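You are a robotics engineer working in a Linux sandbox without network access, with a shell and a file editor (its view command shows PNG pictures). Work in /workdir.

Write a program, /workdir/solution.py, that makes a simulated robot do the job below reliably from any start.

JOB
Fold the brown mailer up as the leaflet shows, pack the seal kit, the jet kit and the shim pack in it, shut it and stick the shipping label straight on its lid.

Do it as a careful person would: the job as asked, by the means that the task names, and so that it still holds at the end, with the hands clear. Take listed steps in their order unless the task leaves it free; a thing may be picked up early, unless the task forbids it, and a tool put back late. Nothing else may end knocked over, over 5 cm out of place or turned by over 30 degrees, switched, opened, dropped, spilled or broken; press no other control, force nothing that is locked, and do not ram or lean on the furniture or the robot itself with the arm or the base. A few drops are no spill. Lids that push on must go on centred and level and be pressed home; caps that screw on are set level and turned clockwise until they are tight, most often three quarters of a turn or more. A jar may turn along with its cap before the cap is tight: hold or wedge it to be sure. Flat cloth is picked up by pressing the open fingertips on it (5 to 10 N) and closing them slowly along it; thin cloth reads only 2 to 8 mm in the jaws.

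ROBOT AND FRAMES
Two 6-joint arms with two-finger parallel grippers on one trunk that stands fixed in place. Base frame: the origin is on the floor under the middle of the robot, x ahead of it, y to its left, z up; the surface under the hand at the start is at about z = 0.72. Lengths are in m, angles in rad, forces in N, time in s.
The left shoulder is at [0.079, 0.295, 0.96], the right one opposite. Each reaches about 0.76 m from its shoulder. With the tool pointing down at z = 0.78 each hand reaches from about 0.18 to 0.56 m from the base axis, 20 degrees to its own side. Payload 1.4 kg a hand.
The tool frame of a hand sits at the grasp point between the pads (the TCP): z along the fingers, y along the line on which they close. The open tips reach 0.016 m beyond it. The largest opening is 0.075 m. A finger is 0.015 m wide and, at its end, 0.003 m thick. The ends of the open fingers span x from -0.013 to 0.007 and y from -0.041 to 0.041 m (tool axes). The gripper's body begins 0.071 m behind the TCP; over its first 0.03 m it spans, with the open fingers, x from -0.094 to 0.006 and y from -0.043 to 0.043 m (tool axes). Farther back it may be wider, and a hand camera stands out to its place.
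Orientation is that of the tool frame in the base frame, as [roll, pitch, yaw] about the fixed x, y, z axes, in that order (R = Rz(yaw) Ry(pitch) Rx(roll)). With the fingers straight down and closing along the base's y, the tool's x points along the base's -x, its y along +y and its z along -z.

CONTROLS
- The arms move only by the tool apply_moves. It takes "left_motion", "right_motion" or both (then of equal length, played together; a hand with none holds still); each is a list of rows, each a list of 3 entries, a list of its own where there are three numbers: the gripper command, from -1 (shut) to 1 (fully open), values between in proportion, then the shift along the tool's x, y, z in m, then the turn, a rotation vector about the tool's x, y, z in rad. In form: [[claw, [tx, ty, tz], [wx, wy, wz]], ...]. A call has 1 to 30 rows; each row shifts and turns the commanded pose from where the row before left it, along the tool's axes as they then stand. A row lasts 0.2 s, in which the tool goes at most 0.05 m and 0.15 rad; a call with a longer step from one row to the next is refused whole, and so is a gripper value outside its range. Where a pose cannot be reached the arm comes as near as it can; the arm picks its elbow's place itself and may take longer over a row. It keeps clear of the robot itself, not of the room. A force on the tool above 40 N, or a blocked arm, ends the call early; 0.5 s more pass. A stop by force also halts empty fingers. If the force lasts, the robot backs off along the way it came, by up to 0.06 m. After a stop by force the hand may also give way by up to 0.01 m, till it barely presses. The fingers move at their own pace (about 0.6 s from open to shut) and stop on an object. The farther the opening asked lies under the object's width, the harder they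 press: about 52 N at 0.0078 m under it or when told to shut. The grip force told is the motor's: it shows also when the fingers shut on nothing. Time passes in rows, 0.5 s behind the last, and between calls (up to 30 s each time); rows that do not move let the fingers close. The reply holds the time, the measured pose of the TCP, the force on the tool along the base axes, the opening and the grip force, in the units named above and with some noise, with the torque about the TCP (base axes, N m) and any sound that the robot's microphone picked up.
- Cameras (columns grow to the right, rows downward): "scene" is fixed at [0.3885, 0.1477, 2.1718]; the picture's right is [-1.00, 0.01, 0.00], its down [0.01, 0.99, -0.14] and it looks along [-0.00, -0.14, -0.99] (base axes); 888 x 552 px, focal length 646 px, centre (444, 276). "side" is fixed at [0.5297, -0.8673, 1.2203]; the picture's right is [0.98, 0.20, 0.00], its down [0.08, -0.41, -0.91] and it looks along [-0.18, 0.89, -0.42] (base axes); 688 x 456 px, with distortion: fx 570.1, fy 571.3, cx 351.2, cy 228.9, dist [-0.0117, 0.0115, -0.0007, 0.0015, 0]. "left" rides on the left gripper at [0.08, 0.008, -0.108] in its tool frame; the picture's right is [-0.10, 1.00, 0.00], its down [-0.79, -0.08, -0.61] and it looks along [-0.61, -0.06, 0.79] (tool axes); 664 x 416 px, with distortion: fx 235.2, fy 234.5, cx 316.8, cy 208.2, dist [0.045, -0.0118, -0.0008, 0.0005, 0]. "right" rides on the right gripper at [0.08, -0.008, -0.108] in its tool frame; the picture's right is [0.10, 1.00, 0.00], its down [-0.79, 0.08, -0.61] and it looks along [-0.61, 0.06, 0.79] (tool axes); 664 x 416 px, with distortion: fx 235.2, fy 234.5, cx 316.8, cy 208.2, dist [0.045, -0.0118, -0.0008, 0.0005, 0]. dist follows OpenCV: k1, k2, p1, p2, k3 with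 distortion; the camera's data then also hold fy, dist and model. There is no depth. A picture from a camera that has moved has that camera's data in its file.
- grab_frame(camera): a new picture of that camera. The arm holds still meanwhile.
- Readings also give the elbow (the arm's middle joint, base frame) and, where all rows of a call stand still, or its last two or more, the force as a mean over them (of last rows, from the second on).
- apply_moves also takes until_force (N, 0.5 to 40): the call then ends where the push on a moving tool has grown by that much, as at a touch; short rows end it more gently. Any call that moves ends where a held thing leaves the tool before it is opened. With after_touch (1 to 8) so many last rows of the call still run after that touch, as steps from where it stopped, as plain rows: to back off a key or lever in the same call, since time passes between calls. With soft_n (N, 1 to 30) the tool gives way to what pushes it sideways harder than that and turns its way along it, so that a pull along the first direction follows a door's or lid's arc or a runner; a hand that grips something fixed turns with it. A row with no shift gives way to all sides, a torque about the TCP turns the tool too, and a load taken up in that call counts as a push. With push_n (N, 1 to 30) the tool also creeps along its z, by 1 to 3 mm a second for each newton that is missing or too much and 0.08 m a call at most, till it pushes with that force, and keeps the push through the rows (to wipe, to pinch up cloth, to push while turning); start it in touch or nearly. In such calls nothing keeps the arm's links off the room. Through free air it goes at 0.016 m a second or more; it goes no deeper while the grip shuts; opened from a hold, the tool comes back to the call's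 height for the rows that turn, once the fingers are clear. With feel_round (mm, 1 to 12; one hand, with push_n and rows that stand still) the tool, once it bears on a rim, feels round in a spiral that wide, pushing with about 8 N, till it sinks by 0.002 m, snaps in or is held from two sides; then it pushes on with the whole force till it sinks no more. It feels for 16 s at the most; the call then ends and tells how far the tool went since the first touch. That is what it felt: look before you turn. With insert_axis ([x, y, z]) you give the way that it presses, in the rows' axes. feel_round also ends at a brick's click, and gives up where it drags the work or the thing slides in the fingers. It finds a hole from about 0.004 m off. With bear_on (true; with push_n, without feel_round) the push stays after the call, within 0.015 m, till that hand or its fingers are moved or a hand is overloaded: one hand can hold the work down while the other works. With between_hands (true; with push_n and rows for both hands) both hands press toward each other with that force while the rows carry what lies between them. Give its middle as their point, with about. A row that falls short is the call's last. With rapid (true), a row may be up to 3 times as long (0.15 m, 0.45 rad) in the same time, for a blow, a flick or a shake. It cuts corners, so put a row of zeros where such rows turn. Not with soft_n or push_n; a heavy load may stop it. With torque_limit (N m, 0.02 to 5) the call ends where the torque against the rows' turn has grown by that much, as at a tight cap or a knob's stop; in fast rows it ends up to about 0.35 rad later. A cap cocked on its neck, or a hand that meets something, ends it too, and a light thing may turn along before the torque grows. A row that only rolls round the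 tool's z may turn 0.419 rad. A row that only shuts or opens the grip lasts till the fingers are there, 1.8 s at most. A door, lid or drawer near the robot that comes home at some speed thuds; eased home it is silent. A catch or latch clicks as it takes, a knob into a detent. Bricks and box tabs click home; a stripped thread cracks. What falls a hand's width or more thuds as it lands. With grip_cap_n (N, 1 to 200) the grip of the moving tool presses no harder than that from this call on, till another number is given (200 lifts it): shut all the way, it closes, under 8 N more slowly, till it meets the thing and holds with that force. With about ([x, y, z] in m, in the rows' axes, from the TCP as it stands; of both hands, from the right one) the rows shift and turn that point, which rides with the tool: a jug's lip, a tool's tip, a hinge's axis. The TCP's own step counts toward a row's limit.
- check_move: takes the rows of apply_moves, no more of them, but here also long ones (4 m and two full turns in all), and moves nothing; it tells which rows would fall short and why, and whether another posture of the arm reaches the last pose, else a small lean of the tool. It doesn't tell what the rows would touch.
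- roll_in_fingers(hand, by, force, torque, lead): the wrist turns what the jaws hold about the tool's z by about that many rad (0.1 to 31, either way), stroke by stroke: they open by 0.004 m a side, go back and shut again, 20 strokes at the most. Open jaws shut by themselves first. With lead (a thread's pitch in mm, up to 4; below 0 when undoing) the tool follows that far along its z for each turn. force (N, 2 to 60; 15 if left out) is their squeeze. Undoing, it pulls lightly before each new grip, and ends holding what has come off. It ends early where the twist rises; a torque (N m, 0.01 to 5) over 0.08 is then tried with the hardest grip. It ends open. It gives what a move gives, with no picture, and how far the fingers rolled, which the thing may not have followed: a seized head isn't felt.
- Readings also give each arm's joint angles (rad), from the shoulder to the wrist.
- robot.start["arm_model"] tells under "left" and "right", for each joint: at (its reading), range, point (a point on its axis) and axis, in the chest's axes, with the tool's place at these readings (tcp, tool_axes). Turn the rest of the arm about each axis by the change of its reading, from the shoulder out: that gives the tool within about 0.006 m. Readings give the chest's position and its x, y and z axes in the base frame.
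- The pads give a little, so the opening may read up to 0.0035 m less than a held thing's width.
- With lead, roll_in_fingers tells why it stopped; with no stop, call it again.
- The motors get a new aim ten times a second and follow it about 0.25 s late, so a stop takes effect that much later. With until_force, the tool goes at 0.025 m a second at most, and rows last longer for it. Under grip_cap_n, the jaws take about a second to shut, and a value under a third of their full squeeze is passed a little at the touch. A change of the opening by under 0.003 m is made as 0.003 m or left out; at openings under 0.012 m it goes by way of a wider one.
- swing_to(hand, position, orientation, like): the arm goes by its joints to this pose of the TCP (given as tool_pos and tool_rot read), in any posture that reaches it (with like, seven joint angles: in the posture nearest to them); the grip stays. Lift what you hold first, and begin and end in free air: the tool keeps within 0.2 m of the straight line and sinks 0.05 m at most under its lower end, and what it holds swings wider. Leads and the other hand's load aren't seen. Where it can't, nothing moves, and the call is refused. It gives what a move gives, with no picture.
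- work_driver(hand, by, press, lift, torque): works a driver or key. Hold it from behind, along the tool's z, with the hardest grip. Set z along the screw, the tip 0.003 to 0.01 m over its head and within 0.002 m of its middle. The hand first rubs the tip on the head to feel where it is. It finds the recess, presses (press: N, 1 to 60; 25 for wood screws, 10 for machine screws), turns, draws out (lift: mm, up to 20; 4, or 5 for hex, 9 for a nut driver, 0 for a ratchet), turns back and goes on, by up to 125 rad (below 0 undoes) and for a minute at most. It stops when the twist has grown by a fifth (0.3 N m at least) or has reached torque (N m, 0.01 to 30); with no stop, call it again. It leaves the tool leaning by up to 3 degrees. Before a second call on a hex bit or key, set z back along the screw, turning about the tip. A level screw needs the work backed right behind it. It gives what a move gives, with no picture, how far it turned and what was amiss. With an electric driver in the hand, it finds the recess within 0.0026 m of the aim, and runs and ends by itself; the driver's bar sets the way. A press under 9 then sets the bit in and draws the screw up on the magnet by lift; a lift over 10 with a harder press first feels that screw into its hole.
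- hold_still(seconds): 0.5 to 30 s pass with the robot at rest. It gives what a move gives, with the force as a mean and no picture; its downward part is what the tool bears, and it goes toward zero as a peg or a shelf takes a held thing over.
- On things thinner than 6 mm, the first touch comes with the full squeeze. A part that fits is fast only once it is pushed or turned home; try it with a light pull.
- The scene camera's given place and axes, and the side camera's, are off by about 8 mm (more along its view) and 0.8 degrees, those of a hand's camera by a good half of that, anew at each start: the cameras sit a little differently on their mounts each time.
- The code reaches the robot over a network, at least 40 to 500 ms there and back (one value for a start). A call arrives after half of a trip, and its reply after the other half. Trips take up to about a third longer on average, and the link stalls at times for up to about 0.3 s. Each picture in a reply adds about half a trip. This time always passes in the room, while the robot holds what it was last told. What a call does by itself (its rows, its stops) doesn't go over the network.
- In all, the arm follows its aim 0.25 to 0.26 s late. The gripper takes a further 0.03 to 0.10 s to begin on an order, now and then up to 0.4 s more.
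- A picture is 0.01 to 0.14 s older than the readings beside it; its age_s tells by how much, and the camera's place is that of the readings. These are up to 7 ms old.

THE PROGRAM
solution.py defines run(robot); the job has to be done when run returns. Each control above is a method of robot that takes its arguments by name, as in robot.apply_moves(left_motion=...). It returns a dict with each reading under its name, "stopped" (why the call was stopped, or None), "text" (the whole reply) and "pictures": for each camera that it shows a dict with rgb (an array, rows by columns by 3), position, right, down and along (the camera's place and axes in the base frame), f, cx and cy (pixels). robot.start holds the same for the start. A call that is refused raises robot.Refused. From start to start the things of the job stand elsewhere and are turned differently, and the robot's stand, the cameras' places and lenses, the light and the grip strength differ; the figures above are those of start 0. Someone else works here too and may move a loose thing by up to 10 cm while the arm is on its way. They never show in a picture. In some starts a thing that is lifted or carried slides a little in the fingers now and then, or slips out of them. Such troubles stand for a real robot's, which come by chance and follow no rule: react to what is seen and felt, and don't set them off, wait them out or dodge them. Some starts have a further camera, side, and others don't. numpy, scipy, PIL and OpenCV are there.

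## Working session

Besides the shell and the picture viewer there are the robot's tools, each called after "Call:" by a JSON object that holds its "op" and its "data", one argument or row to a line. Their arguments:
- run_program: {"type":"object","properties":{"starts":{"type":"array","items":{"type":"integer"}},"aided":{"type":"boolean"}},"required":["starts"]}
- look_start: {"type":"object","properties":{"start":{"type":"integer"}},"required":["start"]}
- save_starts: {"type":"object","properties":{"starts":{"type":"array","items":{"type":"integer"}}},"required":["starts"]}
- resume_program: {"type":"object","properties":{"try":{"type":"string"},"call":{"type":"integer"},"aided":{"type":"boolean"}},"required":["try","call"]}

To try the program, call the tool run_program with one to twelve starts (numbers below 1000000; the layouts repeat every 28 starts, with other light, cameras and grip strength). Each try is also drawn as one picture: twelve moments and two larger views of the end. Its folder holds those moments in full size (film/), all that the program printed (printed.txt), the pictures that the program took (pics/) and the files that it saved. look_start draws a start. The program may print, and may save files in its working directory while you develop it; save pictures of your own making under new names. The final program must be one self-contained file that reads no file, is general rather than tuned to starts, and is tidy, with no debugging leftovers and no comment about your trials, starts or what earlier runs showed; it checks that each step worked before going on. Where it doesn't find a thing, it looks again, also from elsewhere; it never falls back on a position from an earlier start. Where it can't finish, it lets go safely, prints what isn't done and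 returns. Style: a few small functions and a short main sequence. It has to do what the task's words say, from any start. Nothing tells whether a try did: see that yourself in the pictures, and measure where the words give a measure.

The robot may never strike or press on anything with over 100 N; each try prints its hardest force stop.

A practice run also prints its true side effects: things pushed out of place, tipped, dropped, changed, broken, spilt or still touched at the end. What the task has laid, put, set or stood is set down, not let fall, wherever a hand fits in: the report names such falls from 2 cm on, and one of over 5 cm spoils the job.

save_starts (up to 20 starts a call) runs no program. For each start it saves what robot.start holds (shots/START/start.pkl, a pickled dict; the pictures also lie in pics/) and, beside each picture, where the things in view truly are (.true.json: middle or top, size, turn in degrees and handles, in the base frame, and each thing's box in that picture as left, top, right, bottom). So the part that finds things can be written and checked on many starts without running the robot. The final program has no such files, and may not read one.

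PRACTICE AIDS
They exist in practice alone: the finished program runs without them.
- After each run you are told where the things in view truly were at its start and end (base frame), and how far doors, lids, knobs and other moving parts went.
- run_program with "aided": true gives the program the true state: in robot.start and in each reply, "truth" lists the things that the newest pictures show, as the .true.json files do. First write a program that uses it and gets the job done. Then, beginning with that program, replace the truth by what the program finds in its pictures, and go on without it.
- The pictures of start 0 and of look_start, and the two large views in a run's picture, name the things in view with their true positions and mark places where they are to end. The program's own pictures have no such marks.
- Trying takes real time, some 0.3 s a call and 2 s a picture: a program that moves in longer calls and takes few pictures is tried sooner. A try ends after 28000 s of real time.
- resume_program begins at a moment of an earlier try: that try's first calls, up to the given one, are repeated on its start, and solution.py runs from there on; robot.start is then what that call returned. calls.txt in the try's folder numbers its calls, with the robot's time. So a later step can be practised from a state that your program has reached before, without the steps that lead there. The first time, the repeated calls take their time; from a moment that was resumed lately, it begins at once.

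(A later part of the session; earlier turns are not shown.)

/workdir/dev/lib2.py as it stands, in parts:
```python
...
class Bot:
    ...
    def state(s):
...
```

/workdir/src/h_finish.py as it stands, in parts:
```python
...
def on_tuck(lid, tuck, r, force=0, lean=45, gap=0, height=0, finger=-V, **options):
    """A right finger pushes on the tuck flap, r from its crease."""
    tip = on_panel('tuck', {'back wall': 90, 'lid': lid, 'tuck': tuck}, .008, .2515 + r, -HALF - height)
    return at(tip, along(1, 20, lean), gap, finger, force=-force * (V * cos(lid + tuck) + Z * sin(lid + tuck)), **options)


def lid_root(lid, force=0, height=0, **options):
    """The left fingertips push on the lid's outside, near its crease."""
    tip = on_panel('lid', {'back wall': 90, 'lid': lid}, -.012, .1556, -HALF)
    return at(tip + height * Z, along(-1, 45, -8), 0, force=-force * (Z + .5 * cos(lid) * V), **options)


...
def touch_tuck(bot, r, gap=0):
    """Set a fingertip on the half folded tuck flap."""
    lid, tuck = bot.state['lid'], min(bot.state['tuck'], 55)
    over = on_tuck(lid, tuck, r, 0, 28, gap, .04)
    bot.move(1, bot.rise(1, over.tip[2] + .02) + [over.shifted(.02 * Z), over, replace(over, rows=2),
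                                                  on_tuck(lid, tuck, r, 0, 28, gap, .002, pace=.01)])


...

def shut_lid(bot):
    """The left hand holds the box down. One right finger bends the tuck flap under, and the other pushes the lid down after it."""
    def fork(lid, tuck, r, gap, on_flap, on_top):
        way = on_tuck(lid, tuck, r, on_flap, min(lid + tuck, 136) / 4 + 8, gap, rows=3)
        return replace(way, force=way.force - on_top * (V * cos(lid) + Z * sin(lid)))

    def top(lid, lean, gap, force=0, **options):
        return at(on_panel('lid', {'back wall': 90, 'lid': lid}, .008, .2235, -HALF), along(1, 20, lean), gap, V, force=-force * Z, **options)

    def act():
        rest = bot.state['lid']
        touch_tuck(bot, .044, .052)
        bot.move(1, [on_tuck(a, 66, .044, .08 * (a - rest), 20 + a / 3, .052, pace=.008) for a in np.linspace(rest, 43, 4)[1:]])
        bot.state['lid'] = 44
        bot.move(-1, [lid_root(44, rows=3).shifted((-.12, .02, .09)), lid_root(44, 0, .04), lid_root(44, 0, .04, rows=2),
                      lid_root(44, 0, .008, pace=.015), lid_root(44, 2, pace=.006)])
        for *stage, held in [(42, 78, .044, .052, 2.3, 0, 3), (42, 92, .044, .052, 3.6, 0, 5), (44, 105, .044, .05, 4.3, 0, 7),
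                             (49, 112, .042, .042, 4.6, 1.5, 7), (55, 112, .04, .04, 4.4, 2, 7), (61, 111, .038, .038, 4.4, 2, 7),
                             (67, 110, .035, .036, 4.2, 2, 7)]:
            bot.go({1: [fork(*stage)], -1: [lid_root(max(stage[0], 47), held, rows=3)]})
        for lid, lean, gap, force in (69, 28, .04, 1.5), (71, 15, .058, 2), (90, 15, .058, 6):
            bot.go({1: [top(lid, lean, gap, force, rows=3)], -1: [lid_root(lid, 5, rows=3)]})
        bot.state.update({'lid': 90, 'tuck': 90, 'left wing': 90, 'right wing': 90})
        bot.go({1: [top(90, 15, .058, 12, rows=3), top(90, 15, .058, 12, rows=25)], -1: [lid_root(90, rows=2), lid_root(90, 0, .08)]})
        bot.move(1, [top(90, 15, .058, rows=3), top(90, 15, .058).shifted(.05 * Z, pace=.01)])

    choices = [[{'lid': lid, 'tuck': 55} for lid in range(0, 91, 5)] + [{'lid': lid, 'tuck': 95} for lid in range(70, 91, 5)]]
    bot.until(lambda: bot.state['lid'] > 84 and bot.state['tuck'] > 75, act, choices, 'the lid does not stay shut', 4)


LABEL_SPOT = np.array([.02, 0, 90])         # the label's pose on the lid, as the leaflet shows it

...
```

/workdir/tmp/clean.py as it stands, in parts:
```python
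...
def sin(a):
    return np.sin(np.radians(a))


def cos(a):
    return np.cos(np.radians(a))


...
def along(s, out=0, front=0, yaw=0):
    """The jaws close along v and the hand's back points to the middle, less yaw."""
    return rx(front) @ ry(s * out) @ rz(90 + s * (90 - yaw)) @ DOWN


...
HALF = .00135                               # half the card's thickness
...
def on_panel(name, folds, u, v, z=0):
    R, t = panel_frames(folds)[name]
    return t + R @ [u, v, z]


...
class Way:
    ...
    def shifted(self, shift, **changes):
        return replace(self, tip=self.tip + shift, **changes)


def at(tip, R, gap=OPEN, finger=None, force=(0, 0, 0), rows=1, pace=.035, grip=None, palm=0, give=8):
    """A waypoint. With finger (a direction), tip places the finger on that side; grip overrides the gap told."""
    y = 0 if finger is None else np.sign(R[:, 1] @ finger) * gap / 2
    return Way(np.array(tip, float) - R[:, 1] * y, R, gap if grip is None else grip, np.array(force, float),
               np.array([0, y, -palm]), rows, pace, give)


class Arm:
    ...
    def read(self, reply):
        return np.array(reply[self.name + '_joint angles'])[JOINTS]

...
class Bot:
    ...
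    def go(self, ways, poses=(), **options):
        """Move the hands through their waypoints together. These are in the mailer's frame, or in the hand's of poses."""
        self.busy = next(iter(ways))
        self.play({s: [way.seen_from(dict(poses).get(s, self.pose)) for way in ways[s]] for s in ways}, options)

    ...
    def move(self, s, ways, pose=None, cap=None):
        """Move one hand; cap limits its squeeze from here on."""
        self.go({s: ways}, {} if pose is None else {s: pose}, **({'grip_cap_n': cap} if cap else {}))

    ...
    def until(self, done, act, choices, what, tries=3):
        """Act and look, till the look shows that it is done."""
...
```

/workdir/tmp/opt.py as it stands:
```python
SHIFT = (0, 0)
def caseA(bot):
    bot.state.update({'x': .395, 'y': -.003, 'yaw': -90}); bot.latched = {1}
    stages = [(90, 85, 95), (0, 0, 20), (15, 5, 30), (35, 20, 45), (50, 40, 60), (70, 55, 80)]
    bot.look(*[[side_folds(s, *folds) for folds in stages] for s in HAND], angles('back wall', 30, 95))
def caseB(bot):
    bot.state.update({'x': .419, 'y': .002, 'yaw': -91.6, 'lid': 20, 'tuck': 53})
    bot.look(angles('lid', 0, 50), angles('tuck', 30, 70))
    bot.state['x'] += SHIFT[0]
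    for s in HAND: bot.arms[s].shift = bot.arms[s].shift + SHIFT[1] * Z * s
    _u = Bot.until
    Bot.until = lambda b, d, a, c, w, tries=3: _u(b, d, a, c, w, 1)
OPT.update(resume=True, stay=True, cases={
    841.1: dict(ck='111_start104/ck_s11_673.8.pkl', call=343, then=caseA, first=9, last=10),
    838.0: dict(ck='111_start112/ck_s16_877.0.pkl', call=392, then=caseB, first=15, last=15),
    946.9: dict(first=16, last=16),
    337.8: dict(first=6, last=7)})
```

Call:
{"op": "resume_program", "data": {
  "try": "runs/110_start112",
  "call": 392,
  "aided": true
}}

```text
start 112: the program ran to its end; ended at 876 s after 25 calls; force stops 0; side effects: post board was pushed out of place; picture: runs/114_start112/film.png
truly, at the start (base frame, m): brown mailer middle [0.291, -0.089, 0.721], turned -71.0 degrees; seal kit middle [0.451, 0.237, 0.74], turned 26.0 degrees; brown mailer inside top [0.295, -0.088, 0.723], turned -71.0 degrees; jet kit middle [0.381, 0.382, 0.74], turned 26.0 degrees; shim pack middle [0.416, 0.31, 0.74], turned 26.0 degrees; shipping label middle [0.422, -0.358, 0.795], turned -113.0 degrees; brown mailer back wall middle [0.384, -0.058, 0.721], turned to -0.0 degrees (shut 90.0, open 0.0); brown mailer front wall middle [0.2, -0.12, 0.721], turned to 0.0 degrees (shut 90.0, open 0.0); brown mailer right outer wall middle [0.336, -0.221, 0.721], turned to 0.0 degrees (shut 90.0, open 0.0); brown mailer right back ear middle [0.423, -0.179, 0.721], turned to 0.0 degrees (shut 90.0, open 0.0); brown mailer left outer wall middle [0.247, 0.043, 0.721], turned to 0.0 degrees (shut 90.0, open 0.0); brown mailer left back ear middle [0.341, 0.063, 0.721], turned to 0.0 degrees (shut 90.0, open 0.0); brown mailer right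 front ear middle [0.242, -0.241, 0.721], turned to -0.0 degrees (shut 90.0, open 0.0); brown mailer right wall top middle [0.349, -0.257, 0.721], turned to 0.0 degrees (shut 90.0, open 0.0); brown mailer lid middle [0.474, -0.027, 0.721], turned to -0.0 degrees (shut 90.0, open 0.0); brown mailer left front ear middle [0.16, 0.001, 0.721], turned to -0.0 degrees (shut 90.0, open 0.0)
truly, at the end (base frame, m): brown mailer middle [0.432, -0.007, 0.721], turned -92.0 degrees; jet kit middle [0.428, 0.05, 0.731], turned -2.0 degrees; shipping label middle [0.422, -0.358, 0.795], turned -113.0 degrees; brown mailer right wall top middle [0.428, -0.107, 0.792], turned to 93.7 degrees (shut 90.0, open 0.0); brown mailer left wall top middle [0.436, 0.093, 0.792], turned to 93.3 degrees (shut 90.0, open 0.0); brown mailer right outer wall middle [0.428, -0.11, 0.757], turned to 89.6 degrees (shut 90.0, open 0.0); brown mailer left outer wall middle [0.436, 0.096, 0.757], turned to 89.6 degrees (shut 90.0, open 0.0); brown mailer right lid wing middle [0.43, -0.098, 0.764], turned to 92.8 degrees (shut 90.0, open 0.0); brown mailer right inner wall middle [0.429, -0.103, 0.757], turned to 85.7 degrees (shut 90.0, open 0.0); brown mailer left lid wing middle [0.437, 0.084, 0.764], turned to 91.2 degrees (shut 90.0, open 0.0); brown mailer left inner wall middle [0.436, 0.089, 0.757], turned to 86.1 degrees (shut 90.0, open 0.0); brown mailer left front ear middle [0.402, 0.094, 0.756], turned to 89.6 degrees (shut 90.0, open 0.0); label feeder middle [0.457, -0.373, 0.757], turned -113.0 degrees; brown mailer lid middle [0.433, -0.007, 0.79], turned to 91.5 degrees (shut 90.0, open 0.0); parts order board middle [0.466, 0.407, 0.734], turned -21.0 degrees; brown mailer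 back wall middle [0.493, -0.009, 0.757], turned to 90.7 degrees (shut 90.0, open 0.0)
truly, parts that move: brown mailer back wall turns from 90 (shut) to 0 (open) degrees: -0 at the start, -0 to 91.1 on the way, 90.7 at the end; brown mailer front wall turns from 90 (shut) to 0 (open) degrees: 0 at the start, 0 to 89.5 on the way, 89.4 at the end; brown mailer right outer wall turns from 90 (shut) to 0 (open) degrees: 0 at the start, 0 to 89.6 on the way, 89.6 at the end; brown mailer right back ear turns from 90 (shut) to 0 (open) degrees: 0 at the start, 0 to 0 on the way, 0 at the end; brown mailer left outer wall turns from 90 (shut) to 0 (open) degrees: 0 at the start, 0 to 89.6 on the way, 89.6 at the end; brown mailer left back ear turns from 90 (shut) to 0 (open) degrees: 0 at the start, 0 to 0 on the way, 0 at the end; brown mailer right front ear turns from 90 (shut) to 0 (open) degrees: -0 at the start, -0 to 89.6 on the way, 89.6 at the end; brown mailer right wall top turns from 90 (shut) to 0 (open) degrees: 0 at the start, 0 to 93.7 on the way, 93.7 at the end
done 417 876
```

```bash
cd /workdir; dev/lid 114 14
```

```text
R 7,-4,212 e-1,1,2 M9,14,1/-0 TK=48 LID=24 F=90
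R 6,-40,162 e-2,1,1 M9,14,1/-0 TK=65 LID=46
L -10,49,92 e2,3,2 M9,14,1/-0 TK=64 B=91
R 9,-39,156 e1,-2,-0 L -9,49,90 e3,4,1 M9,14,1/-0 TK=70 LID=48
R 8,-35,146 e0,-4,-2 L -10,48,88 e2,3,-1 M9,14,1/-0 TK=86
R 9,-31,135 e1,-5,-3 L -11,47,86 e1,2,-3 M9,14,1/-0 TK=103 LID=51
R 10,-30,122 e2,-3,-3 L -11,48,86 e1,3,-2 M9,14,1/-0 TK=113
R 9,-32,115 e1,-1,-0 L -12,48,85 e0,5,-2 M9,14,1/-0 TK=116 LID=56
R 10,-33,107 e2,2,2 L -13,48,83 e-1,5,-2 M9,14,1/-0 TK=120 LID=62
R 9,-34,100 e1,3,4 L -13,51,80 e-1,10,-3 M9,14,1/-0 LID=66
R 9,-43,94 e1,-3,-3 L -13,47,81 e-1,6,-1 M9,14,1/-0 TK=103 LID=72
R 10,-53,94 e2,-1,-1 L -12,49,81 e-0,8,-0 M9,14,1/-0
R 14,-62,67 e6,-5,0 L -13,47,76 e-1,8,2 M9,14,1/-0 TK=88 LID=91
R 15,-64,65 e7,-7,-1 L -13,40,150 e-1,1,-4 M9,14,1/-0
   LOOK#1 pic6 419,2/-91.6 moved -0,-1/0.1 err -13,9/0.4 LID 90>87(92) TK 90>95(88?) cpu 1.1
```

```bash
cd /workdir; dev/build "$(sed 's/^SHIFT = .*/SHIFT = (.006, .003)/' tmp/opt.py)"
```

```text
(no output)
```

Call:
{"op": "resume_program", "data": {
  "try": "runs/110_start112",
  "call": 392,
  "aided": true
}}

```text
start 112: the program ran to its end; ended at 879 s after 28 calls; force stops 0; side effects: post board was pushed out of place; picture: runs/115_start112/film.png
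truly, at the start (base frame, m): brown mailer middle [0.291, -0.089, 0.721], turned -71.0 degrees; seal kit middle [0.451, 0.237, 0.74], turned 26.0 degrees; brown mailer inside top [0.295, -0.088, 0.723], turned -71.0 degrees; jet kit middle [0.381, 0.382, 0.74], turned 26.0 degrees; shim pack middle [0.416, 0.31, 0.74], turned 26.0 degrees; shipping label middle [0.422, -0.358, 0.795], turned -113.0 degrees; brown mailer back wall middle [0.384, -0.058, 0.721], turned to -0.0 degrees (shut 90.0, open 0.0); brown mailer front wall middle [0.2, -0.12, 0.721], turned to 0.0 degrees (shut 90.0, open 0.0); brown mailer right outer wall middle [0.336, -0.221, 0.721], turned to 0.0 degrees (shut 90.0, open 0.0); brown mailer right back ear middle [0.423, -0.179, 0.721], turned to 0.0 degrees (shut 90.0, open 0.0); brown mailer left outer wall middle [0.247, 0.043, 0.721], turned to 0.0 degrees (shut 90.0, open 0.0); brown mailer left back ear middle [0.341, 0.063, 0.721], turned to 0.0 degrees (shut 90.0, open 0.0); brown mailer right front ear middle [0.242, -0.241, 0.721], turned to -0.0 degrees (shut 90.0, open 0.0); brown mailer right wall top middle [0.349, -0.257, 0.721], turned to 0.0 degrees (shut 90.0, open 0.0); brown mailer lid middle [0.474, -0.027, 0.721], turned to -0.0 degrees (shut 90.0, open 0.0); brown mailer left front ear middle [0.16, 0.001, 0.721], turned to -0.0 degrees (shut 90.0, open 0.0)
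truly, at the end (base frame, m): brown mailer middle [0.436, -0.009, 0.721], turned -90.0 degrees; jet kit middle [0.43, 0.05, 0.731], turned 0.0 degrees; shipping label middle [0.422, -0.358, 0.795], turned -113.0 degrees; brown mailer right wall top middle [0.436, -0.109, 0.792], turned to 93.7 degrees (shut 90.0, open 0.0); brown mailer left wall top middle [0.436, 0.091, 0.792], turned to 93.3 degrees (shut 90.0, open 0.0); brown mailer right outer wall middle [0.436, -0.112, 0.757], turned to 89.6 degrees (shut 90.0, open 0.0); brown mailer right lid wing middle [0.437, -0.099, 0.764], turned to 92.7 degrees (shut 90.0, open 0.0); brown mailer right inner wall middle [0.436, -0.105, 0.757], turned to 85.7 degrees (shut 90.0, open 0.0); brown mailer left outer wall middle [0.436, 0.095, 0.757], turned to 89.6 degrees (shut 90.0, open 0.0); brown mailer left lid wing middle [0.438, 0.083, 0.764], turned to 91.2 degrees (shut 90.0, open 0.0); brown mailer left inner wall middle [0.436, 0.088, 0.757], turned to 86.1 degrees (shut 90.0, open 0.0); brown mailer left front ear middle [0.402, 0.092, 0.756], turned to 89.6 degrees (shut 90.0, open 0.0); label feeder middle [0.457, -0.373, 0.757], turned -113.0 degrees; brown mailer lid middle [0.437, -0.009, 0.79], turned to 91.5 degrees (shut 90.0, open 0.0); parts order board middle [0.466, 0.407, 0.734], turned -21.0 degrees; brown mailer tuck flap middle [0.377, -0.008, 0.756], turned to 88.1 degrees (shut 90.0, open 0.0)
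truly, parts that move: brown mailer back wall turns from 90 (shut) to 0 (open) degrees: -0 at the start, -0 to 91.1 on the way, 90.7 at the end; brown mailer front wall turns from 90 (shut) to 0 (open) degrees: 0 at the start, 0 to 89.5 on the way, 89.4 at the end; brown mailer right outer wall turns from 90 (shut) to 0 (open) degrees: 0 at the start, 0 to 89.6 on the way, 89.6 at the end; brown mailer right back ear turns from 90 (shut) to 0 (open) degrees: 0 at the start, 0 to 0 on the way, 0 at the end; brown mailer left outer wall turns from 90 (shut) to 0 (open) degrees: 0 at the start, 0 to 89.6 on the way, 89.6 at the end; brown mailer left back ear turns from 90 (shut) to 0 (open) degrees: 0 at the start, 0 to 0 on the way, 0 at the end; brown mailer right front ear turns from 90 (shut) to 0 (open) degrees: -0 at the start, -0 to 89.6 on the way, 89.6 at the end; brown mailer right wall top turns from 90 (shut) to 0 (open) degrees: 0 at the start, 0 to 93.7 on the way, 93.7 at the end
done 420 878
```

```bash
cd /workdir; dev/lid 115 14; dev/build "$(sed 's/^SHIFT = .*/SHIFT = (-.006, .003)/' tmp/opt.py)"
```

```text
R 6,-5,212 e-2,1,2 M10,8,1/-0 TK=49 LID=24 F=90 B=91
R 8,-40,162 e-0,0,1 M10,8,1/-0 TK=69 LID=47
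L -12,43,88 e0,-3,-2 M10,8,1/-0
R 8,-42,155 e-0,-5,-1 L -12,45,86 e-0,-1,-3 M10,8,1/-0 TK=75 LID=50
R 9,-39,144 e1,-7,-4 L -12,45,84 e-0,-1,-5 M10,9,1/-0 TK=90 LID=53
R 10,-34,132 e2,-7,-5 L -14,45,82 e-2,-0,-7 M12,12,1/1 TK=103 LID=56
R 13,-34,117 e5,-6,-8 L -14,46,82 e-2,1,-7 M12,13,1/2 TK=112
R 12,-34,112 e4,-3,-3 L -15,47,80 e-3,4,-7 M12,13,1/2 TK=115 LID=60
R 12,-35,104 e4,-0,-1 L -15,47,78 e-3,5,-7 M12,12,1/2 TK=118 LID=65
408 !! shut_lid/act:1572 stopped in row 2 (right hand): the held thing left the tool; the commanded pose is now the 
R 12,-37,97 e4,1,1 L -15,46,78 e-3,5,-5 M12,12,1/2 LID=70
R 12,-45,92 e4,-5,-5 L -15,45,77 e-3,5,-5 M12,12,1/2 TK=101 LID=76
R 12,-55,93 e4,-3,-3 L -15,44,77 e-3,4,-5 M12,12,1/2
R 13,-62,69 e5,-5,3 L -15,44,73 e-3,6,-1 M12,12,1/2 TK=88 LID=91
   LOOK#1 pic6 422,1/-89.8 moved -2,-2/1.9 err -14,10/0.2 LID 90>88(92) TK 90>95(88) cpu 1.1
```

Call:
{"op": "resume_program", "data": {
  "try": "runs/110_start112",
  "call": 392,
  "aided": true
}}

```text
start 112: the program ran to its end; ended at 877 s after 25 calls; force stops 0; side effects: post board was pushed out of place; picture: runs/116_start112/film.png
truly, at the start (base frame, m): brown mailer middle [0.291, -0.089, 0.721], turned -71.0 degrees; seal kit middle [0.451, 0.237, 0.74], turned 26.0 degrees; brown mailer inside top [0.295, -0.088, 0.723], turned -71.0 degrees; jet kit middle [0.381, 0.382, 0.74], turned 26.0 degrees; shim pack middle [0.416, 0.31, 0.74], turned 26.0 degrees; shipping label middle [0.422, -0.358, 0.795], turned -113.0 degrees; brown mailer back wall middle [0.384, -0.058, 0.721], turned to -0.0 degrees (shut 90.0, open 0.0); brown mailer front wall middle [0.2, -0.12, 0.721], turned to 0.0 degrees (shut 90.0, open 0.0); brown mailer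 right outer wall middle [0.336, -0.221, 0.721], turned to 0.0 degrees (shut 90.0, open 0.0); brown mailer right back ear middle [0.423, -0.179, 0.721], turned to 0.0 degrees (shut 90.0, open 0.0); brown mailer left outer wall middle [0.247, 0.043, 0.721], turned to 0.0 degrees (shut 90.0, open 0.0); brown mailer left back ear middle [0.341, 0.063, 0.721], turned to 0.0 degrees (shut 90.0, open 0.0); brown mailer right front ear middle [0.242, -0.241, 0.721], turned to -0.0 degrees (shut 90.0, open 0.0); brown mailer right wall top middle [0.349, -0.257, 0.721], turned to 0.0 degrees (shut 90.0, open 0.0); brown mailer lid middle [0.474, -0.027, 0.721], turned to -0.0 degrees (shut 90.0, open 0.0); brown mailer left front ear middle [0.16, 0.001, 0.721], turned to -0.0 degrees (shut 90.0, open 0.0)
truly, at the end (base frame, m): brown mailer middle [0.432, -0.007, 0.721], turned -92.0 degrees; jet kit middle [0.428, 0.051, 0.731], turned -1.0 degrees; shipping label middle [0.422, -0.358, 0.795], turned -113.0 degrees; brown mailer right wall top middle [0.429, -0.107, 0.792], turned to 93.7 degrees (shut 90.0, open 0.0); brown mailer left wall top middle [0.435, 0.093, 0.792], turned to 93.3 degrees (shut 90.0, open 0.0); brown mailer right outer wall middle [0.429, -0.11, 0.757], turned to 89.6 degrees (shut 90.0, open 0.0); brown mailer right lid wing middle [0.431, -0.097, 0.764], turned to 92.8 degrees (shut 90.0, open 0.0); brown mailer right inner wall middle [0.429, -0.103, 0.757], turned to 85.7 degrees (shut 90.0, open 0.0); brown mailer left outer wall middle [0.436, 0.097, 0.757], turned to 89.6 degrees (shut 90.0, open 0.0); brown mailer left lid wing middle [0.437, 0.085, 0.764], turned to 91.2 degrees (shut 90.0, open 0.0); brown mailer left front ear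 middle [0.401, 0.094, 0.756], turned to 89.5 degrees (shut 90.0, open 0.0); brown mailer left inner wall middle [0.435, 0.09, 0.757], turned to 86.1 degrees (shut 90.0, open 0.0); label feeder middle [0.457, -0.373, 0.757], turned -113.0 degrees; brown mailer lid middle [0.433, -0.007, 0.79], turned to 91.5 degrees (shut 90.0, open 0.0); parts order board middle [0.466, 0.407, 0.734], turned -21.0 degrees; brown mailer tuck flap middle [0.374, -0.005, 0.756], turned to 88.1 degrees (shut 90.0, open 0.0)
truly, parts that move: brown mailer back wall turns from 90 (shut) to 0 (open) degrees: -0 at the start, -0 to 91.1 on the way, 90.7 at the end; brown mailer front wall turns from 90 (shut) to 0 (open) degrees: 0 at the start, 0 to 90.7 on the way, 89.4 at the end; brown mailer right outer wall turns from 90 (shut) to 0 (open) degrees: 0 at the start, 0 to 89.6 on the way, 89.6 at the end; brown mailer right back ear turns from 90 (shut) to 0 (open) degrees: 0 at the start, 0 to 0 on the way, 0 at the end; brown mailer left outer wall turns from 90 (shut) to 0 (open) degrees: 0 at the start, 0 to 89.6 on the way, 89.6 at the end; brown mailer left back ear turns from 90 (shut) to 0 (open) degrees: 0 at the start, 0 to 0 on the way, 0 at the end; brown mailer right front ear turns from 90 (shut) to 0 (open) degrees: -0 at the start, -0 to 89.6 on the way, 89.6 at the end; brown mailer right wall top turns from 90 (shut) to 0 (open) degrees: 0 at the start, 0 to 93.7 on the way, 93.7 at the end
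done 417 876
```

```bash
cd /workdir; dev/lid 116 14
```

```text
R 7,-4,212 e-1,1,1 M9,20,1/-0 TK=49 LID=26 F=90
R 7,-38,163 e-1,2,2 M9,20,1/-0 TK=64 LID=46
L -11,48,94 e1,1,4 M9,20,1/-0 B=91
R 8,-40,154 e0,-3,-2 L -10,51,90 e2,6,1 M9,20,1/-0 TK=68 LID=50
R 8,-36,145 e0,-5,-4 L -11,50,88 e1,4,-1 M9,20,1/-0 TK=82 LID=51
R 8,-32,134 e0,-5,-4 L -11,49,87 e1,4,-3 M9,20,1/-0 TK=95 LID=53
R 9,-32,121 e1,-5,-5 L -13,48,86 e-1,3,-3 M9,20,1/-0 TK=104 LID=57
R 9,-32,119 e1,-1,4 L -13,49,84 e-1,5,-3 M9,20,1/-0 TK=106
R 10,-35,105 e2,-0,-1 L -15,46,82 e-3,4,-3 M9,20,1/-0 LID=67
R 10,-38,94 e2,-0,-2 L -15,45,80 e-3,4,-3 M10,21,1/-0 TK=102 LID=74
R 9,-42,92 e1,-1,-5 L -15,45,80 e-3,4,-2 M9,20,1/-0 TK=101 LID=76
R 12,-54,93 e4,-2,-3 L -15,44,78 e-3,4,-3 M9,20,1/-0
R 16,-61,68 e8,-3,2 L -15,44,72 e-3,5,-2 M9,19,1/-0 TK=88 LID=92
R 15,-63,68 e7,-5,2 L -13,40,150 e-1,1,-4 M9,20,1/-0
   LOOK#1 pic6 419,2/-91.3 moved 6,-0/0.4 err -13,9/0.7 LID 90>87(92) TK 90>95(88) cpu 1.1
```

```bash
cd /workdir; cat > /tmp/x.py <<'EOF'
import re
p = '/workdir/src/h_finish.py'
t = open(p).read()
a, b = t.index('def shut_lid(bot):'), t.index('LABEL_SPOT = ')
new = '''def on_top(lid, force=0, lean=15, gap=.058, **options):
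    """The right hand's rear finger pushes on the lid; the other one stays clear of the front wall."""
    tip = on_panel('lid', {'back wall': 90, 'lid': lid}, .008, .2235, -HALF)
    return at(tip, along(1, 20, lean), gap, V, force=-force * Z, **options)


def tuck_in(bot):
    """The left hand holds the box down. One right finger bends the tuck flap under, and the other pushes the lid down after it."""
    def fork(lid, tuck, r, gap, bending, shutting):
        way = on_tuck(lid, tuck, r, bending, min(lid + tuck, 136) / 4 + 8, gap, rows=3)
        return replace(way, force=way.force - shutting * (V * cos(lid) + Z * sin(lid)))

    rest = bot.state['lid']
    touch_tuck(bot, .044, .052)
    bot.move(1, [on_tuck(a, 66, .044, .08 * (a - rest), 20 + a / 3, .052, pace=.008) for a in np.linspace(rest, 43, 4)[1:]])
    bot.state['lid'] = 44
    bot.move(-1, [lid_root(44, rows=3).shifted((-.12, .02, .09)), lid_root(44, 0, .04), lid_root(44, 0, .04, rows=2),
                  lid_root(44, 0, .008, pace=.015), lid_root(44, 2, pace=.006)])
    for *stage, held in [(42, 78, .044, .052, 2.3, 0, 3), (42, 92, .044, .052, 3.6, 0, 5), (43, 105, .044, .05, 4.5, 0, 7),
                         (47, 113, .042, .042, 4.8, 1, 7), (54, 112, .04, .04, 4.5, 2, 7), (61, 111, .038, .038, 4.4, 2.5, 7),
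                         (67, 109, .035, .036, 4.1, 2.5, 7)]:
        bot.go({1: [fork(*stage)], -1: [lid_root(max(stage[0], 47), held, rows=3)]})
    for stage in (69, 1.5, 28, .04), (71, 2), (90, 6):
        bot.go({1: [on_top(*stage, rows=3)], -1: [lid_root(stage[0], 5, rows=3)]})
    bot.go({1: [on_top(90, 12, rows=3)], -1: [lid_root(90, rows=2), lid_root(90, 0, .08)]})


def shut_lid(bot):
    def act():
        if bot.state['tuck'] < 85:
            tuck_in(bot)
        else:
            bot.move(1, [on_top(bot.state['lid']).shifted(.05 * Z), on_top(90, 12, pace=.008)])
        bot.state.update({'lid': 90, 'tuck': 90, 'left wing': 90, 'right wing': 90})
        bot.move(1, [on_top(90, 12, rows=20), on_top(90, rows=3), on_top(90).shifted(.05 * Z, pace=.01)])

    choices = [[{'lid': lid, 'tuck': 50} for lid in range(0, 91, 5)] + [{'lid': lid, 'tuck': 95} for lid in range(70, 91, 5)]]
    bot.until(lambda: bot.state['lid'] > 84 and bot.state['tuck'] > 75, act, choices, 'the lid does not stay shut')


'''
open(p, 'w').write(t[:a] + new + t[b:])
EOF
python /tmp/x.py; dev/build "$(sed 's/^SHIFT = .*/SHIFT = (-.006, .003)/' tmp/opt.py)"; (dev/mockall > tmp/mock.out 2>&1 &) ; cat dev/mockall
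```

```text
#!/bin/bash
cd /workdir; (python dev/mock2.py "*range(14)" $@ > tmp/m1.txt & python dev/mock2.py "*range(14,28)" $@ > tmp/m2.txt; wait); cat tmp/m1.txt tmp/m2.txt | awk '/^start/{s=$2; t=t" "s $3; next}{print s, $0}END{print t}' | cut -c1-400 | sort -k2,2n -k3,3 -s
```

Call:
{"op": "resume_program", "data": {
  "try": "runs/110_start112",
  "call": 392,
  "aided": true
}}

```text
start 112: the program ran to its end; ended at 876 s after 25 calls; force stops 0; side effects: post board was pushed out of place; picture: runs/117_start112/film.png
truly, at the start (base frame, m): brown mailer middle [0.291, -0.089, 0.721], turned -71.0 degrees; seal kit middle [0.451, 0.237, 0.74], turned 26.0 degrees; brown mailer inside top [0.295, -0.088, 0.723], turned -71.0 degrees; jet kit middle [0.381, 0.382, 0.74], turned 26.0 degrees; shim pack middle [0.416, 0.31, 0.74], turned 26.0 degrees; shipping label middle [0.422, -0.358, 0.795], turned -113.0 degrees; brown mailer back wall middle [0.384, -0.058, 0.721], turned to -0.0 degrees (shut 90.0, open 0.0); brown mailer front wall middle [0.2, -0.12, 0.721], turned to 0.0 degrees (shut 90.0, open 0.0); brown mailer right outer wall middle [0.336, -0.221, 0.721], turned to 0.0 degrees (shut 90.0, open 0.0); brown mailer right back ear middle [0.423, -0.179, 0.721], turned to 0.0 degrees (shut 90.0, open 0.0); brown mailer left outer wall middle [0.247, 0.043, 0.721], turned to 0.0 degrees (shut 90.0, open 0.0); brown mailer left back ear middle [0.341, 0.063, 0.721], turned to 0.0 degrees (shut 90.0, open 0.0); brown mailer right front ear middle [0.242, -0.241, 0.721], turned to -0.0 degrees (shut 90.0, open 0.0); brown mailer right wall top middle [0.349, -0.257, 0.721], turned to 0.0 degrees (shut 90.0, open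 0.0); brown mailer lid middle [0.474, -0.027, 0.721], turned to -0.0 degrees (shut 90.0, open 0.0); brown mailer left front ear middle [0.16, 0.001, 0.721], turned to -0.0 degrees (shut 90.0, open 0.0)
truly, at the end (base frame, m): brown mailer middle [0.433, -0.007, 0.721], turned -92.0 degrees; jet kit middle [0.429, 0.051, 0.731], turned -2.0 degrees; shipping label middle [0.422, -0.358, 0.795], turned -113.0 degrees; brown mailer right wall top middle [0.429, -0.107, 0.792], turned to 93.7 degrees (shut 90.0, open 0.0); brown mailer left wall top middle [0.436, 0.094, 0.792], turned to 93.3 degrees (shut 90.0, open 0.0); brown mailer right outer wall middle [0.429, -0.11, 0.757], turned to 89.6 degrees (shut 90.0, open 0.0); brown mailer right lid wing middle [0.431, -0.097, 0.764], turned to 92.8 degrees (shut 90.0, open 0.0); brown mailer right inner wall middle [0.429, -0.103, 0.757], turned to 85.7 degrees (shut 90.0, open 0.0); brown mailer left outer wall middle [0.436, 0.097, 0.757], turned to 89.6 degrees (shut 90.0, open 0.0); brown mailer left lid wing middle [0.437, 0.085, 0.764], turned to 91.2 degrees (shut 90.0, open 0.0); brown mailer left front ear middle [0.402, 0.095, 0.756], turned to 89.5 degrees (shut 90.0, open 0.0); brown mailer left inner wall middle [0.436, 0.09, 0.757], turned to 86.1 degrees (shut 90.0, open 0.0); label feeder middle [0.457, -0.373, 0.757], turned -113.0 degrees; brown mailer lid middle [0.433, -0.007, 0.79], turned to 91.5 degrees (shut 90.0, open 0.0); parts order board middle [0.466, 0.407, 0.734], turned -21.0 degrees; brown mailer tuck flap middle [0.374, -0.004, 0.756], turned to 88.1 degrees (shut 90.0, open 0.0)
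truly, parts that move: brown mailer back wall turns from 90 (shut) to 0 (open) degrees: -0 at the start, -0 to 91.1 on the way, 90.7 at the end; brown mailer front wall turns from 90 (shut) to 0 (open) degrees: 0 at the start, 0 to 89.5 on the way, 89.4 at the end; brown mailer right outer wall turns from 90 (shut) to 0 (open) degrees: 0 at the start, 0 to 89.6 on the way, 89.6 at the end; brown mailer right back ear turns from 90 (shut) to 0 (open) degrees: 0 at the start, 0 to 0 on the way, 0 at the end; brown mailer left outer wall turns from 90 (shut) to 0 (open) degrees: 0 at the start, 0 to 89.6 on the way, 89.6 at the end; brown mailer left back ear turns from 90 (shut) to 0 (open) degrees: 0 at the start, 0 to 0 on the way, 0 at the end; brown mailer right front ear turns from 90 (shut) to 0 (open) degrees: -0 at the start, -0 to 89.6 on the way, 89.6 at the end; brown mailer right wall top turns from 90 (shut) to 0 (open) degrees: 0 at the start, 0 to 93.7 on the way, 93.7 at the end
done 417 876
```

```bash
cd /workdir; dev/lid 117 16; sleep 100; cat tmp/mock.out | head -30
```

```text
R 7,-4,214 e-1,1,3 M9,20,1/-0 TK=49 LID=25 F=90
R 10,-58,112 e2,-1,-4 M9,21,1/-0
   LOOK#1 pic6 419,3/-91.6 moved 6,0/-0.0 err -14,10/0.4 LID 90>88(92) TK 90>95(88)
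   LOOK#1 pic6 419,3/-91.6 moved 6,0/-0.0 err -14,10/0.4 LID 90>88(92) TK 90>95(88) cpu 1.0
 0:t=1053 1:t=1042 2:t=1050 3:t=1050 4:t=1048 5:t=1046 6:t=1055 7:t=1056 8:t=1053 9:t=1059 10:t=1050 11:t=1037 12:t=1049 13:t=1055 14:t=1045 15:t=1055 16:t=1068 17:t=1051 18:t=1029 19:t=1052 20:t=1052 21:t=1050 22:t=1054 23:t=1064 24:t=1050 25:t=1055 26:t=1051 27:t=1050
23:   2 drag:f188 slab 33 -1 10/12 7
25:   6 overfold_front_wall:g163 slab 34 -1 10/14 8
2:   9 roll_side:g270 board 6 -1 body 16/26
10:   9 roll_side:g270 board 5 -1 fing 16/26
13:   9 roll_side:g270 board 6 -1 body 16/26
16:   9 roll_side:g270 board 4 -1 fing 16/26
23:   9 roll_side:g270 board 3 -1 fing 16/26
27:   9 roll_side:g270 board 8 -1 fing 16/26
23:   16 lay_label:h265 arms 4 30/31 5 8
23:   16 lay_label:h268 arms 4 0/11 5 8
23:   16 lay_label:h269 arms 7 2/6 12 12
8:   16 peel_label:h223 slab 33 1 19/37 9
19:   16 peel_label:h223 slab 31 1 19/37 9
7:   17 grip (32, -10)
11:   17 grip (25, -10)
18:   17 grip (25, -10)
22:   17 grip (40, -30)
25:   17 grip (25, -10)
```

```bash
cd /workdir; sed -i 's/"act:|touch/"act:|tuck_in|touch/' dev/lid; dev/lid 117 12 | head -12; cat src/g_fold.py | sed -n '120,399p'
```

```text
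R 7,-4,214 e-1,1,3 M9,20,1/-0 TK=49 LID=25 F=90
R 7,-39,162 e-1,1,1 M9,20,1/-0 TK=65 LID=47
L -10,48,93 e2,1,4 M9,20,1/-0 B=91
R 8,-39,155 e0,-3,-1 L -9,50,90 e3,5,1 M9,20,1/-0 TK=68 LID=50
R 8,-36,144 e0,-5,-5 L -10,49,88 e2,4,-1 M9,20,1/-0 TK=82 LID=51
R 9,-30,136 e1,-5,-4 L -11,49,86 e1,3,-4 M9,20,1/-0 TK=96
R 8,-30,125 e0,-4,-3 L -12,49,86 e-0,4,-3 M9,20,1/-0 TK=106 LID=54
R 9,-34,112 e1,-3,-5 L -12,47,83 e-0,3,-4 M9,20,1/-0 LID=62
R 9,-37,103 e1,-2,-2 L -14,47,81 e-2,5,-4 M9,20,1/-0 TK=104 LID=68
R 10,-39,95 e2,-1,-2 L -15,45,79 e-3,5,-4 M9,20,1/-0 TK=102 LID=74
R 10,-41,92 e1,-1,-5 L -15,46,79 e-3,5,-3 M9,20,1/-0 LID=76
R 11,-52,94 e3,-0,-1 L -14,46,79 e-2,6,-2 M9,20,1/-0 TK=101
def rolling_y(bot):
    """Nearer to the robot the feeder is less in the way, and the blank lies more to the middle."""
    return min(bot.line, max(.02, bot.line - .038))


def crease_back_wall(bot):
    """Stand the back wall up by its ears, hand over hand, so that it stays part of the way up, and slide the blank on."""
    def act():
        take_ear(bot, 1, bot.state['back wall'], -6)
        bot.move(1, turn_wall(1, bot.state['back wall'], 48, -6))
        bot.state['back wall'] = 46
        take_ear(bot, -1, 46, 4, .012)
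        bot.state.update(zip(POSE_SPREAD, (front_wall_x(bot), bot.line, SQUARE)))
        bot.go({s: [ear_grip(s, 47, front, down=1, rows=rows) for rows in (8, 2)] for s, front in ((1, 45), (-1, 5))})
        leave_ear(bot, 1)
        bot.move(-1, turn_wall(-1, 46, 90, 4))
        bot.move(1, bot.rise(1) + [at((.2, .02, .14), across(1, 15, 15), .06)])
        bot.move(-1, [ear_grip(-1, a, a - 42, down=4) for a in (80, 70, 60, 50)])
        leave_ear(bot, -1)
        bot.state['back wall'] = 39

    choices = [angles('back wall', 0, 70)] + [angles(side + ' back ear', 60, 120) for side in HAND.values()]
    bot.until(lambda: bot.state['back wall'] > 27, act, choices, 'the back wall does not rise')


def pinch(name, folds, u, v, toward, back, gap=0, z=0, **options):
    """The jaws about a panel at (u, v) of the flat blank; the fingers point toward, the hand's back points back."""
    R, t = panel_frames(folds)[name]
    return at(t + R @ [u, v, z], R @ np.c_[-back, np.cross(back, toward), toward], gap, **options)


def overfold_front_wall(bot, s):
    """Pinch the lifted front wall, turn it inwards and press it down on the base, so that it springs back to upright."""
    def grip(a, gap=0, lag=0, **options):
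        way = pinch('front wall', {'front wall': a}, s * .035, -.1175, V * cos(15) - s * U * sin(15), -s * U * cos(15) - V * sin(15))
        return at(way.tip, rx(lag) @ way.R, gap, -V * sin(a) - Z * cos(a), **options)

    def bear(a, lean, force, back=0, gap=.032, **options):
        return at(on_panel('front wall', {'front wall': a}, s * .035, -.1175, -HALF), rx(41 - lean) @ grip(131).R, gap, -V,
                  force=-force * Z + back * V, **options)

    start = max(bot.state['front wall'], 58)
    if bot.state['front wall'] < 50:
        bot.move(s, bot.rise(s) + [at((s * .035, v, z), grip(58).R, .05, -V, pace=pace)
                                   for v, z, pace in ((-.142, .06, .035), (-.135, .013, .02), (-.118, .011, .008))])
        bot.move(s, [grip(a, lag=a - 58, rows=2) for a in (30, 45, 58)] + [grip(58, rows=2, force=-4 * Z)])
    else:
        opened = replace(grip(start), gap=.04)
        bot.move(s, bot.rise(s) + [opened.shifted(.05 * Z), opened, replace(opened, rows=3), grip(start, rows=4)])
    if not .001 < bot.width(s) < .007:
        raise Upset('missed the front wall')
    bot.move(s, [grip(a, force=-5 * Z) for a in np.linspace(start, 90, 4)[1:]])
    pulled = grip(90, force=-2 * Z - 2 * V, pace=.02)
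    bot.move(s, [pulled, replace(pulled, rows=2)], (max(.345, table_front(bot) + .085), rolling_y(bot), bot.state['yaw']))
    x, y, _ = place(bot.felt(s) - grip(90).tip, bot.pose)
    bot.state.update({'x': x, 'y': y, 'front wall': 129})
    bot.move(s, [grip(a, force=-6 * Z) for a in (90, 100, 110, 120, 131, 131)])
    bot.look(sides=(-s,))
    press(bot, -s, -s * .122, .036, across(-s, 0, 18), OPEN, 20)
    bot.state.update({'front wall': 88, 'left front ear': -40, 'right front ear': -40})
    bot.move(s, [bear(131, 41, 6, 3.5, 0, rows=2), bear(133, 41, 6, 4, .01, rows=2), bear(136, 38, 7, 4.5, .02, rows=2)])
    bot.move(s, [bear(139, 28, 9, 4.5), bear(141, 10, 14, 5)])
    bot.move(s, [bear(146, 8, 24, 5, rows=2), bear(150, 8, 32, 4, rows=2), bear(156, 8, 31, 3, rows=3), bear(160, 8, 30, 2, rows=2),
                 bear(160, 8, 12, 1, rows=2), bear(150, 8, 4, 1), bear(130, 8, 2, 1), bear(110, 5, 1, 1), bear(88, 0, 0)])
    bot.move(s, [bear(84, 0, 0, 0, .05), at((s * .035, -.0615, .13), bear(86, 0, 0).R, .05)])


def fold_front_wall(bot):
    def act():
        if bot.state['front wall'] > 16:
            if bot.state['x'] < .428:
                bring_mailer(bot, .442)
            return overfold_front_wall(bot, s)
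        if not front_wall_x(bot) - .014 < bot.state['x'] < .445:
            bring_mailer(bot, front_wall_x(bot))
        straddle(bot, s, np.array([s * .04, -.0615, 0]), -V, .071 - bot.state['front wall'] / 4000, 38)
        bot.state['front wall'] += 11

    s = 1 if bot.line < .01 else -1
    choices = [angles('front wall', 0, 120), [{side + ' front ear': a for side in HAND.values()} for a in range(-70, 11, 10)]]
    bot.until(lambda: bot.state['front wall'] > 83, act, choices, 'the front wall does not stay up', 7)


def fold_front_ear(bot, s):
    name = HAND[s] + ' front ear'

    def grip(a, gap=0, depth=.018, r=.038, **options):
        wall = np.interp(a, [24, 50], [bot.state['front wall'], min(bot.state['front wall'], 87)])
        return pinch(name, {'front wall': wall, name: a}, s * (.1 + r), depth - .13, V, s * U, gap, **options)

    def act():
        press(bot, -s, -s * .155, 0, across(-s, 0, 10), .03, 12)
        start = max(bot.state[name], 24)
        if bot.state[name] < 0:
            bot.move(s, [grip(20, OPEN, depth, .014, z=-.028, pace=pace) for depth, pace in ((-.06, .035), (.018, .02))])
            bot.move(s, [grip(20, .06, z=-.004, rows=rows) for rows in (1, 3)] + [grip(24, rows=4)])
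        else:
            bot.move(s, [grip(start, .06, -.06), grip(start, .06), grip(start, .06, rows=3), grip(start, rows=4)])
        if not .001 < bot.width(s) < .007:
            raise Upset('missed the ear')
        bot.move(s, [grip(a, force=-1.5 * Z) for a in np.linspace(start, 165, 11)] + [grip(165, rows=8)])
        bot.move(s, [grip(a) for a in np.linspace(165, 95, 5)] + [grip(95, .03, rows=3), grip(95, .03, -.05)])
        bot.state[name] = 91

    bot.until(lambda: bot.state[name] > 70, act, [angles(name, -70, 125), angles('front wall', 75, 100)], f'the {name} does not fold')


def side_folds(s, outer, top, inner):
    return {f'{HAND[s]} {name}': a for name, a in (('outer wall', outer), ('wall top', top), ('inner wall', inner))}


def roll_finger(s, outer, bend, lean, gap, r=.029, normal=3, tangent=0):
    """The inner finger on the inner wall's outside, r from its crease, while the side is rolled up."""
    top, slope, share = np.interp(bend, [0, 55, 140, 180], [0, 14, 95, 90]), outer + bend, np.clip((outer - 15) / 60, 0, 1)
    tip = on_panel(HAND[s] + ' inner wall', side_folds(s, outer, top, bend - top), s * (.181 + r), -.015 + .023 * share, -HALF)
    force = normal * (Z * cos(slope) - s * U * sin(slope)) + tangent * (Z * sin(slope) + s * U * cos(slope))
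    return at(tip + s * U * .003 * np.clip((180 - slope) / 60, 0, 1), across(s, lean, 25 + 14 * share), gap, -s * U,
              force=force, pace=.014)


def lift_finger(s, outer, lean, gap, force):
    """The outer finger on the outer wall's outside, near its top."""
    tip = on_panel(HAND[s] + ' outer wall', side_folds(s, outer, 0, 0), s * .158, .008, -HALF)
    return at(tip, across(s, lean, 25 + outer / 6.5), gap, s * U, force=force * (Z * cos(outer) - s * U * sin(outer)), pace=.014)


def clamp(s, gap, force=0, z=.015, v=.022, **options):
    return at((s * .102, v, z), across(s, -4, 40), gap, force=-force * Z, palm=.09, **options)


def roll_side(bot, s, holder, anchor):
    """Scoop the side up and roll its inner wall over the ears. holder(wall, push) gives the other hand's waypoint."""
    def scoop(u, z, **options):
        return at((s * u, -.015, z), across(s, 42, 25), 0, **options)

    def rolled(*stages):
        return [roll_finger(s, *stage) for stage in stages]

    outer = bot.state[HAND[s] + ' outer wall']
    if outer < 25:
        approach = [scoop(.2635, .1), scoop(.2655, .014), scoop(.2635, .006, rows=2), scoop(.2385, .006, pace=.012),
                    scoop(.218, .013, pace=.01, force=1.5 * Z - 2 * s * U), scoop(.2, .025, pace=.01, force=2 * Z - 2 * s * U)]
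        rising = [(85, 3, rolled((15, 48, 38, 0), (25, 44, 34, 0), (35, 42, 30, 0), (50, 42, 25, 0), (65, 40, 20, 0), (78, 42, 15, .03, .026))),
                  (86, 4, rolled((88, 55, 10, .05, .026, 4), (90, 75, 8, .06, .028, 5, 1))),
                  (88, 4, rolled((90, 95, 6, .065, .034, 5, 1), (90, 115, 4, .065, .042, 5, 1)))]
    else:                                   # it has sprung half open: pressed on, its inner wall would drag the ears along
        touch = lift_finger(s, outer - 5, 45, OPEN, 0)
        approach = [touch.shifted(.04 * s * U + .07 * Z, pace=.035), touch.shifted(.03 * s * U + .02 * Z), touch]
        rising = [(85, 5, [lift_finger(s, max(a, outer), lean, OPEN, force) for a, lean, force in ((60, 40, 1.5), (75, 33, 2.5), (90, 26, 4))]),
                  (88, 6, [lift_finger(s, 90, 12, .06, 4)] + rolled((90, 122, 4, .05, .044, 3, 2)))]
    bot.go({s: approach, -s: [holder(85, 0)] * 3 + [holder(85, 2)]}, {-s: anchor})
    for wall, push, ways in rising + [(89, 0, rolled((90, 130, 2, .06, .046, 4), (90, 145, 0, .05, .05, 4))),
                                      (89, 0, rolled((90, 160, -2, .035, .052, 3), (90, 172, -4, .02, .052, 1)))]:
        bot.go({s: ways, -s: [holder(wall, push)]}, {-s: anchor})
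    bot.state.update({**side_folds(s, 90, 85, 95), 'back wall': 90, 'front wall': 90})
    bot.clicks = 0
    bot.move(s, [clamp(s, .02, 0, .02, rows=2), clamp(s, 0, 0, .02, rows=6)], cap=25)
    if not .006 < bot.width(s) < .02:
        raise Upset('the inner wall did not go in')


def latch_side(bot, s):
    """Close the jaws just so far that the inner wall's tabs stand over their slots, and press with the palm till they click.

    A wider gap leaves the tabs on the floor, and in a narrower one the walls rub too hard to slide; so the gap is varied.
    """
    gap = .0126
    bot.move(s, [clamp(s, .015, 0, .02, rows=3), clamp(s, .015, rows=2), clamp(s, .015, 10, rows=3), clamp(s, .015, 16, rows=3)], cap=30)
    for force in np.minimum(np.arange(23, 53), 30):
        if bot.clicks:
            break
        with suppress(Upset):
            bot.move(s, [clamp(s, gap + .004, rows=3), clamp(s, gap, rows=5)])
            squeeze = bot.reply[HAND[s] + '_gripper_force']
            bot.move(s, [clamp(s, gap, force, rows=4), clamp(s, gap, force, rows=4)])
            gap = gap - .0007 if squeeze < 9 else min(gap + .001 + squeeze / 7000, .014)
    bot.move(s, [clamp(s, .015, 16, rows=2), clamp(s, .015, 24, rows=2), clamp(s, .015, 24, rows=5)])
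    bot.move(s, [clamp(s, .015, rows=3), clamp(s, .03, rows=3), clamp(s, .03, 0, .1, -.02)], cap=200)
    if bot.clicks:
        bot.latched.add(s)


def fold_first_side(bot):
    """The right hand holds the back wall up by its right ear while the left hand rolls the left side."""
    anchor, start = bot.pose, bot.state['back wall']
    take_ear(bot, 1, start, start - 41)
    bot.move(1, turn_wall(1, start, 82, start - 41))
    bot.state['back wall'] = 83
    bot.look(angles('back wall', 70, 95), sides=(-1,))
    roll_side(bot, -1, lambda wall, push: ear_grip(1, wall, wall - 38, down=4, inward=push, rows=3), anchor)
    latch_side(bot, -1)
    bot.move(1, [ear_grip(1, 89, 51, .03, rows=3), ear_grip(1, 89, 51, .03).shifted((0, -.03, .08))], anchor)


def wall_grip(s, gap=0, z=.035, **options):
    return at((s * .101, .005, z), across(s, -3, 32), gap, **options)


def take_wall(bot, s):
    bot.move(s, bot.rise(s) + [wall_grip(s, .04, .11), wall_grip(s, .04), wall_grip(s, .04, rows=2), wall_grip(s, rows=5)], cap=10)
    if not .005 < bot.width(s) < .016:
        raise Upset('missed the side wall')


def carry_box(bot, s, target):
    """Slide the box, which that hand holds by its side wall."""
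    poses = path(bot.pose, target, 3)
    if not near(poses[0], target, .008, 2):
        ways = [wall_grip(s, force=-1.5 * Z, pace=.012, rows=2).seen_from(pose) for pose in [*poses, poses[-1]]]
        bot.state.update(zip(POSE_SPREAD, poses[-1]))
        bot.move(s, [way.shifted(-TABLE * Z) for way in ways], WORLD)


def leave_wall(bot, s, pose=None):
    bot.move(s, [wall_grip(s, rows=2), wall_grip(s, .04, rows=3), wall_grip(s, .04, .11)], pose, cap=200)


def fold_second_side(bot, s):
    """The other hand holds the finished side while this one rolls its own, clear of the feeder and the board."""
    hold = partial(wall_grip, -s)
    x, y = rim_of(FEEDER, bot.things['label'])
    line = max(bot.line, (y + np.interp(x, [.43, .46, .5, .7], [.44, .38, .38, .18])).max()) if s > 0 else rolling_y(bot)
    take_wall(bot, -s)
    carry_box(bot, -s, np.array([.395, line, SQUARE]))
    anchor = bot.pose
    bot.move(-s, [hold(force=-8 * Z)])
    bot.look(sides=(s,))
    roll_side(bot, s, lambda wall, push: hold(force=-8 * Z + .6 * push * s * U, rows=3), anchor)
    nearer = V * s * min(0, -s * bot.state['y'])        # an arm that is stretched out cannot press hard
    bot.move(-s, [hold(force=-2 * Z)], anchor)
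    bot.state['y'], anchor = bot.state['y'] + nearer[1], anchor + nearer
    bot.go({side: [way, replace(way, rows=3)] for side, way in
            ((s, clamp(s, 0, 0, .02, pace=.012)), (-s, hold(force=-2 * Z, pace=.012)))}, {-s: anchor})
    bot.move(-s, [hold(force=-8 * Z)], anchor)
    latch_side(bot, s)
    leave_wall(bot, -s, anchor)


def fold_sides(bot):
    """A side is done when it stands and its tabs have clicked."""
    def progress(s):
        return (bot.state[HAND[s] + ' outer wall'] > 80 and bot.state['back wall'] > 75) * (1 + (s in bot.latched))

    def act():
        if any(map(progress, HAND)):
            fold_second_side(bot, min(HAND, key=progress))
        else:
            fold_first_side(bot)

    stages = [(90, 85, 95), (0, 0, 20), (15, 5, 30), (35, 20, 45), (50, 40, 60), (70, 55, 80)]
    choices = [[side_folds(s, *folds) for folds in stages] for s in HAND] + [angles('back wall', 30, 95)]
    bot.until(lambda: min(map(progress, HAND)) == 2, act, choices, 'the sides do not lock', 7)


def seat_walls(bot):
    """Press the tops of both side walls level with the palms."""
    try:
        bot.go({s: bot.rise(s) + [clamp(s, .04, 0, .11, -.02), clamp(s, .04, 0, .11, -.02, rows=2), clamp(s, .04, 0, .03),
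                                  clamp(s, .018, rows=3)] for s in HAND})
        bot.go({s: [clamp(s, .018, 26), clamp(s, .018, 26, rows=10), clamp(s, .018, rows=4), clamp(s, .04, rows=3),
                    clamp(s, .04, 0, .11, -.02)] for s in HAND})
    except Upset:
        bot.back_off()
    bot.look()


def ready_box(bot):
    """Stand the box where both hands reach it well, and seat its walls."""
    target = np.array([.415, 0, SQUARE])

    def act():
        bot.stand_back([1], *target[:2])
        take_wall(bot, -1)
        carry_box(bot, -1, target)
        leave_wall(bot, -1)

    bot.until(lambda: near(bot.pose, target, .012, 4), act, [angles('lid', -20, 20)], 'the box does not move')
    seat_walls(bot)
```

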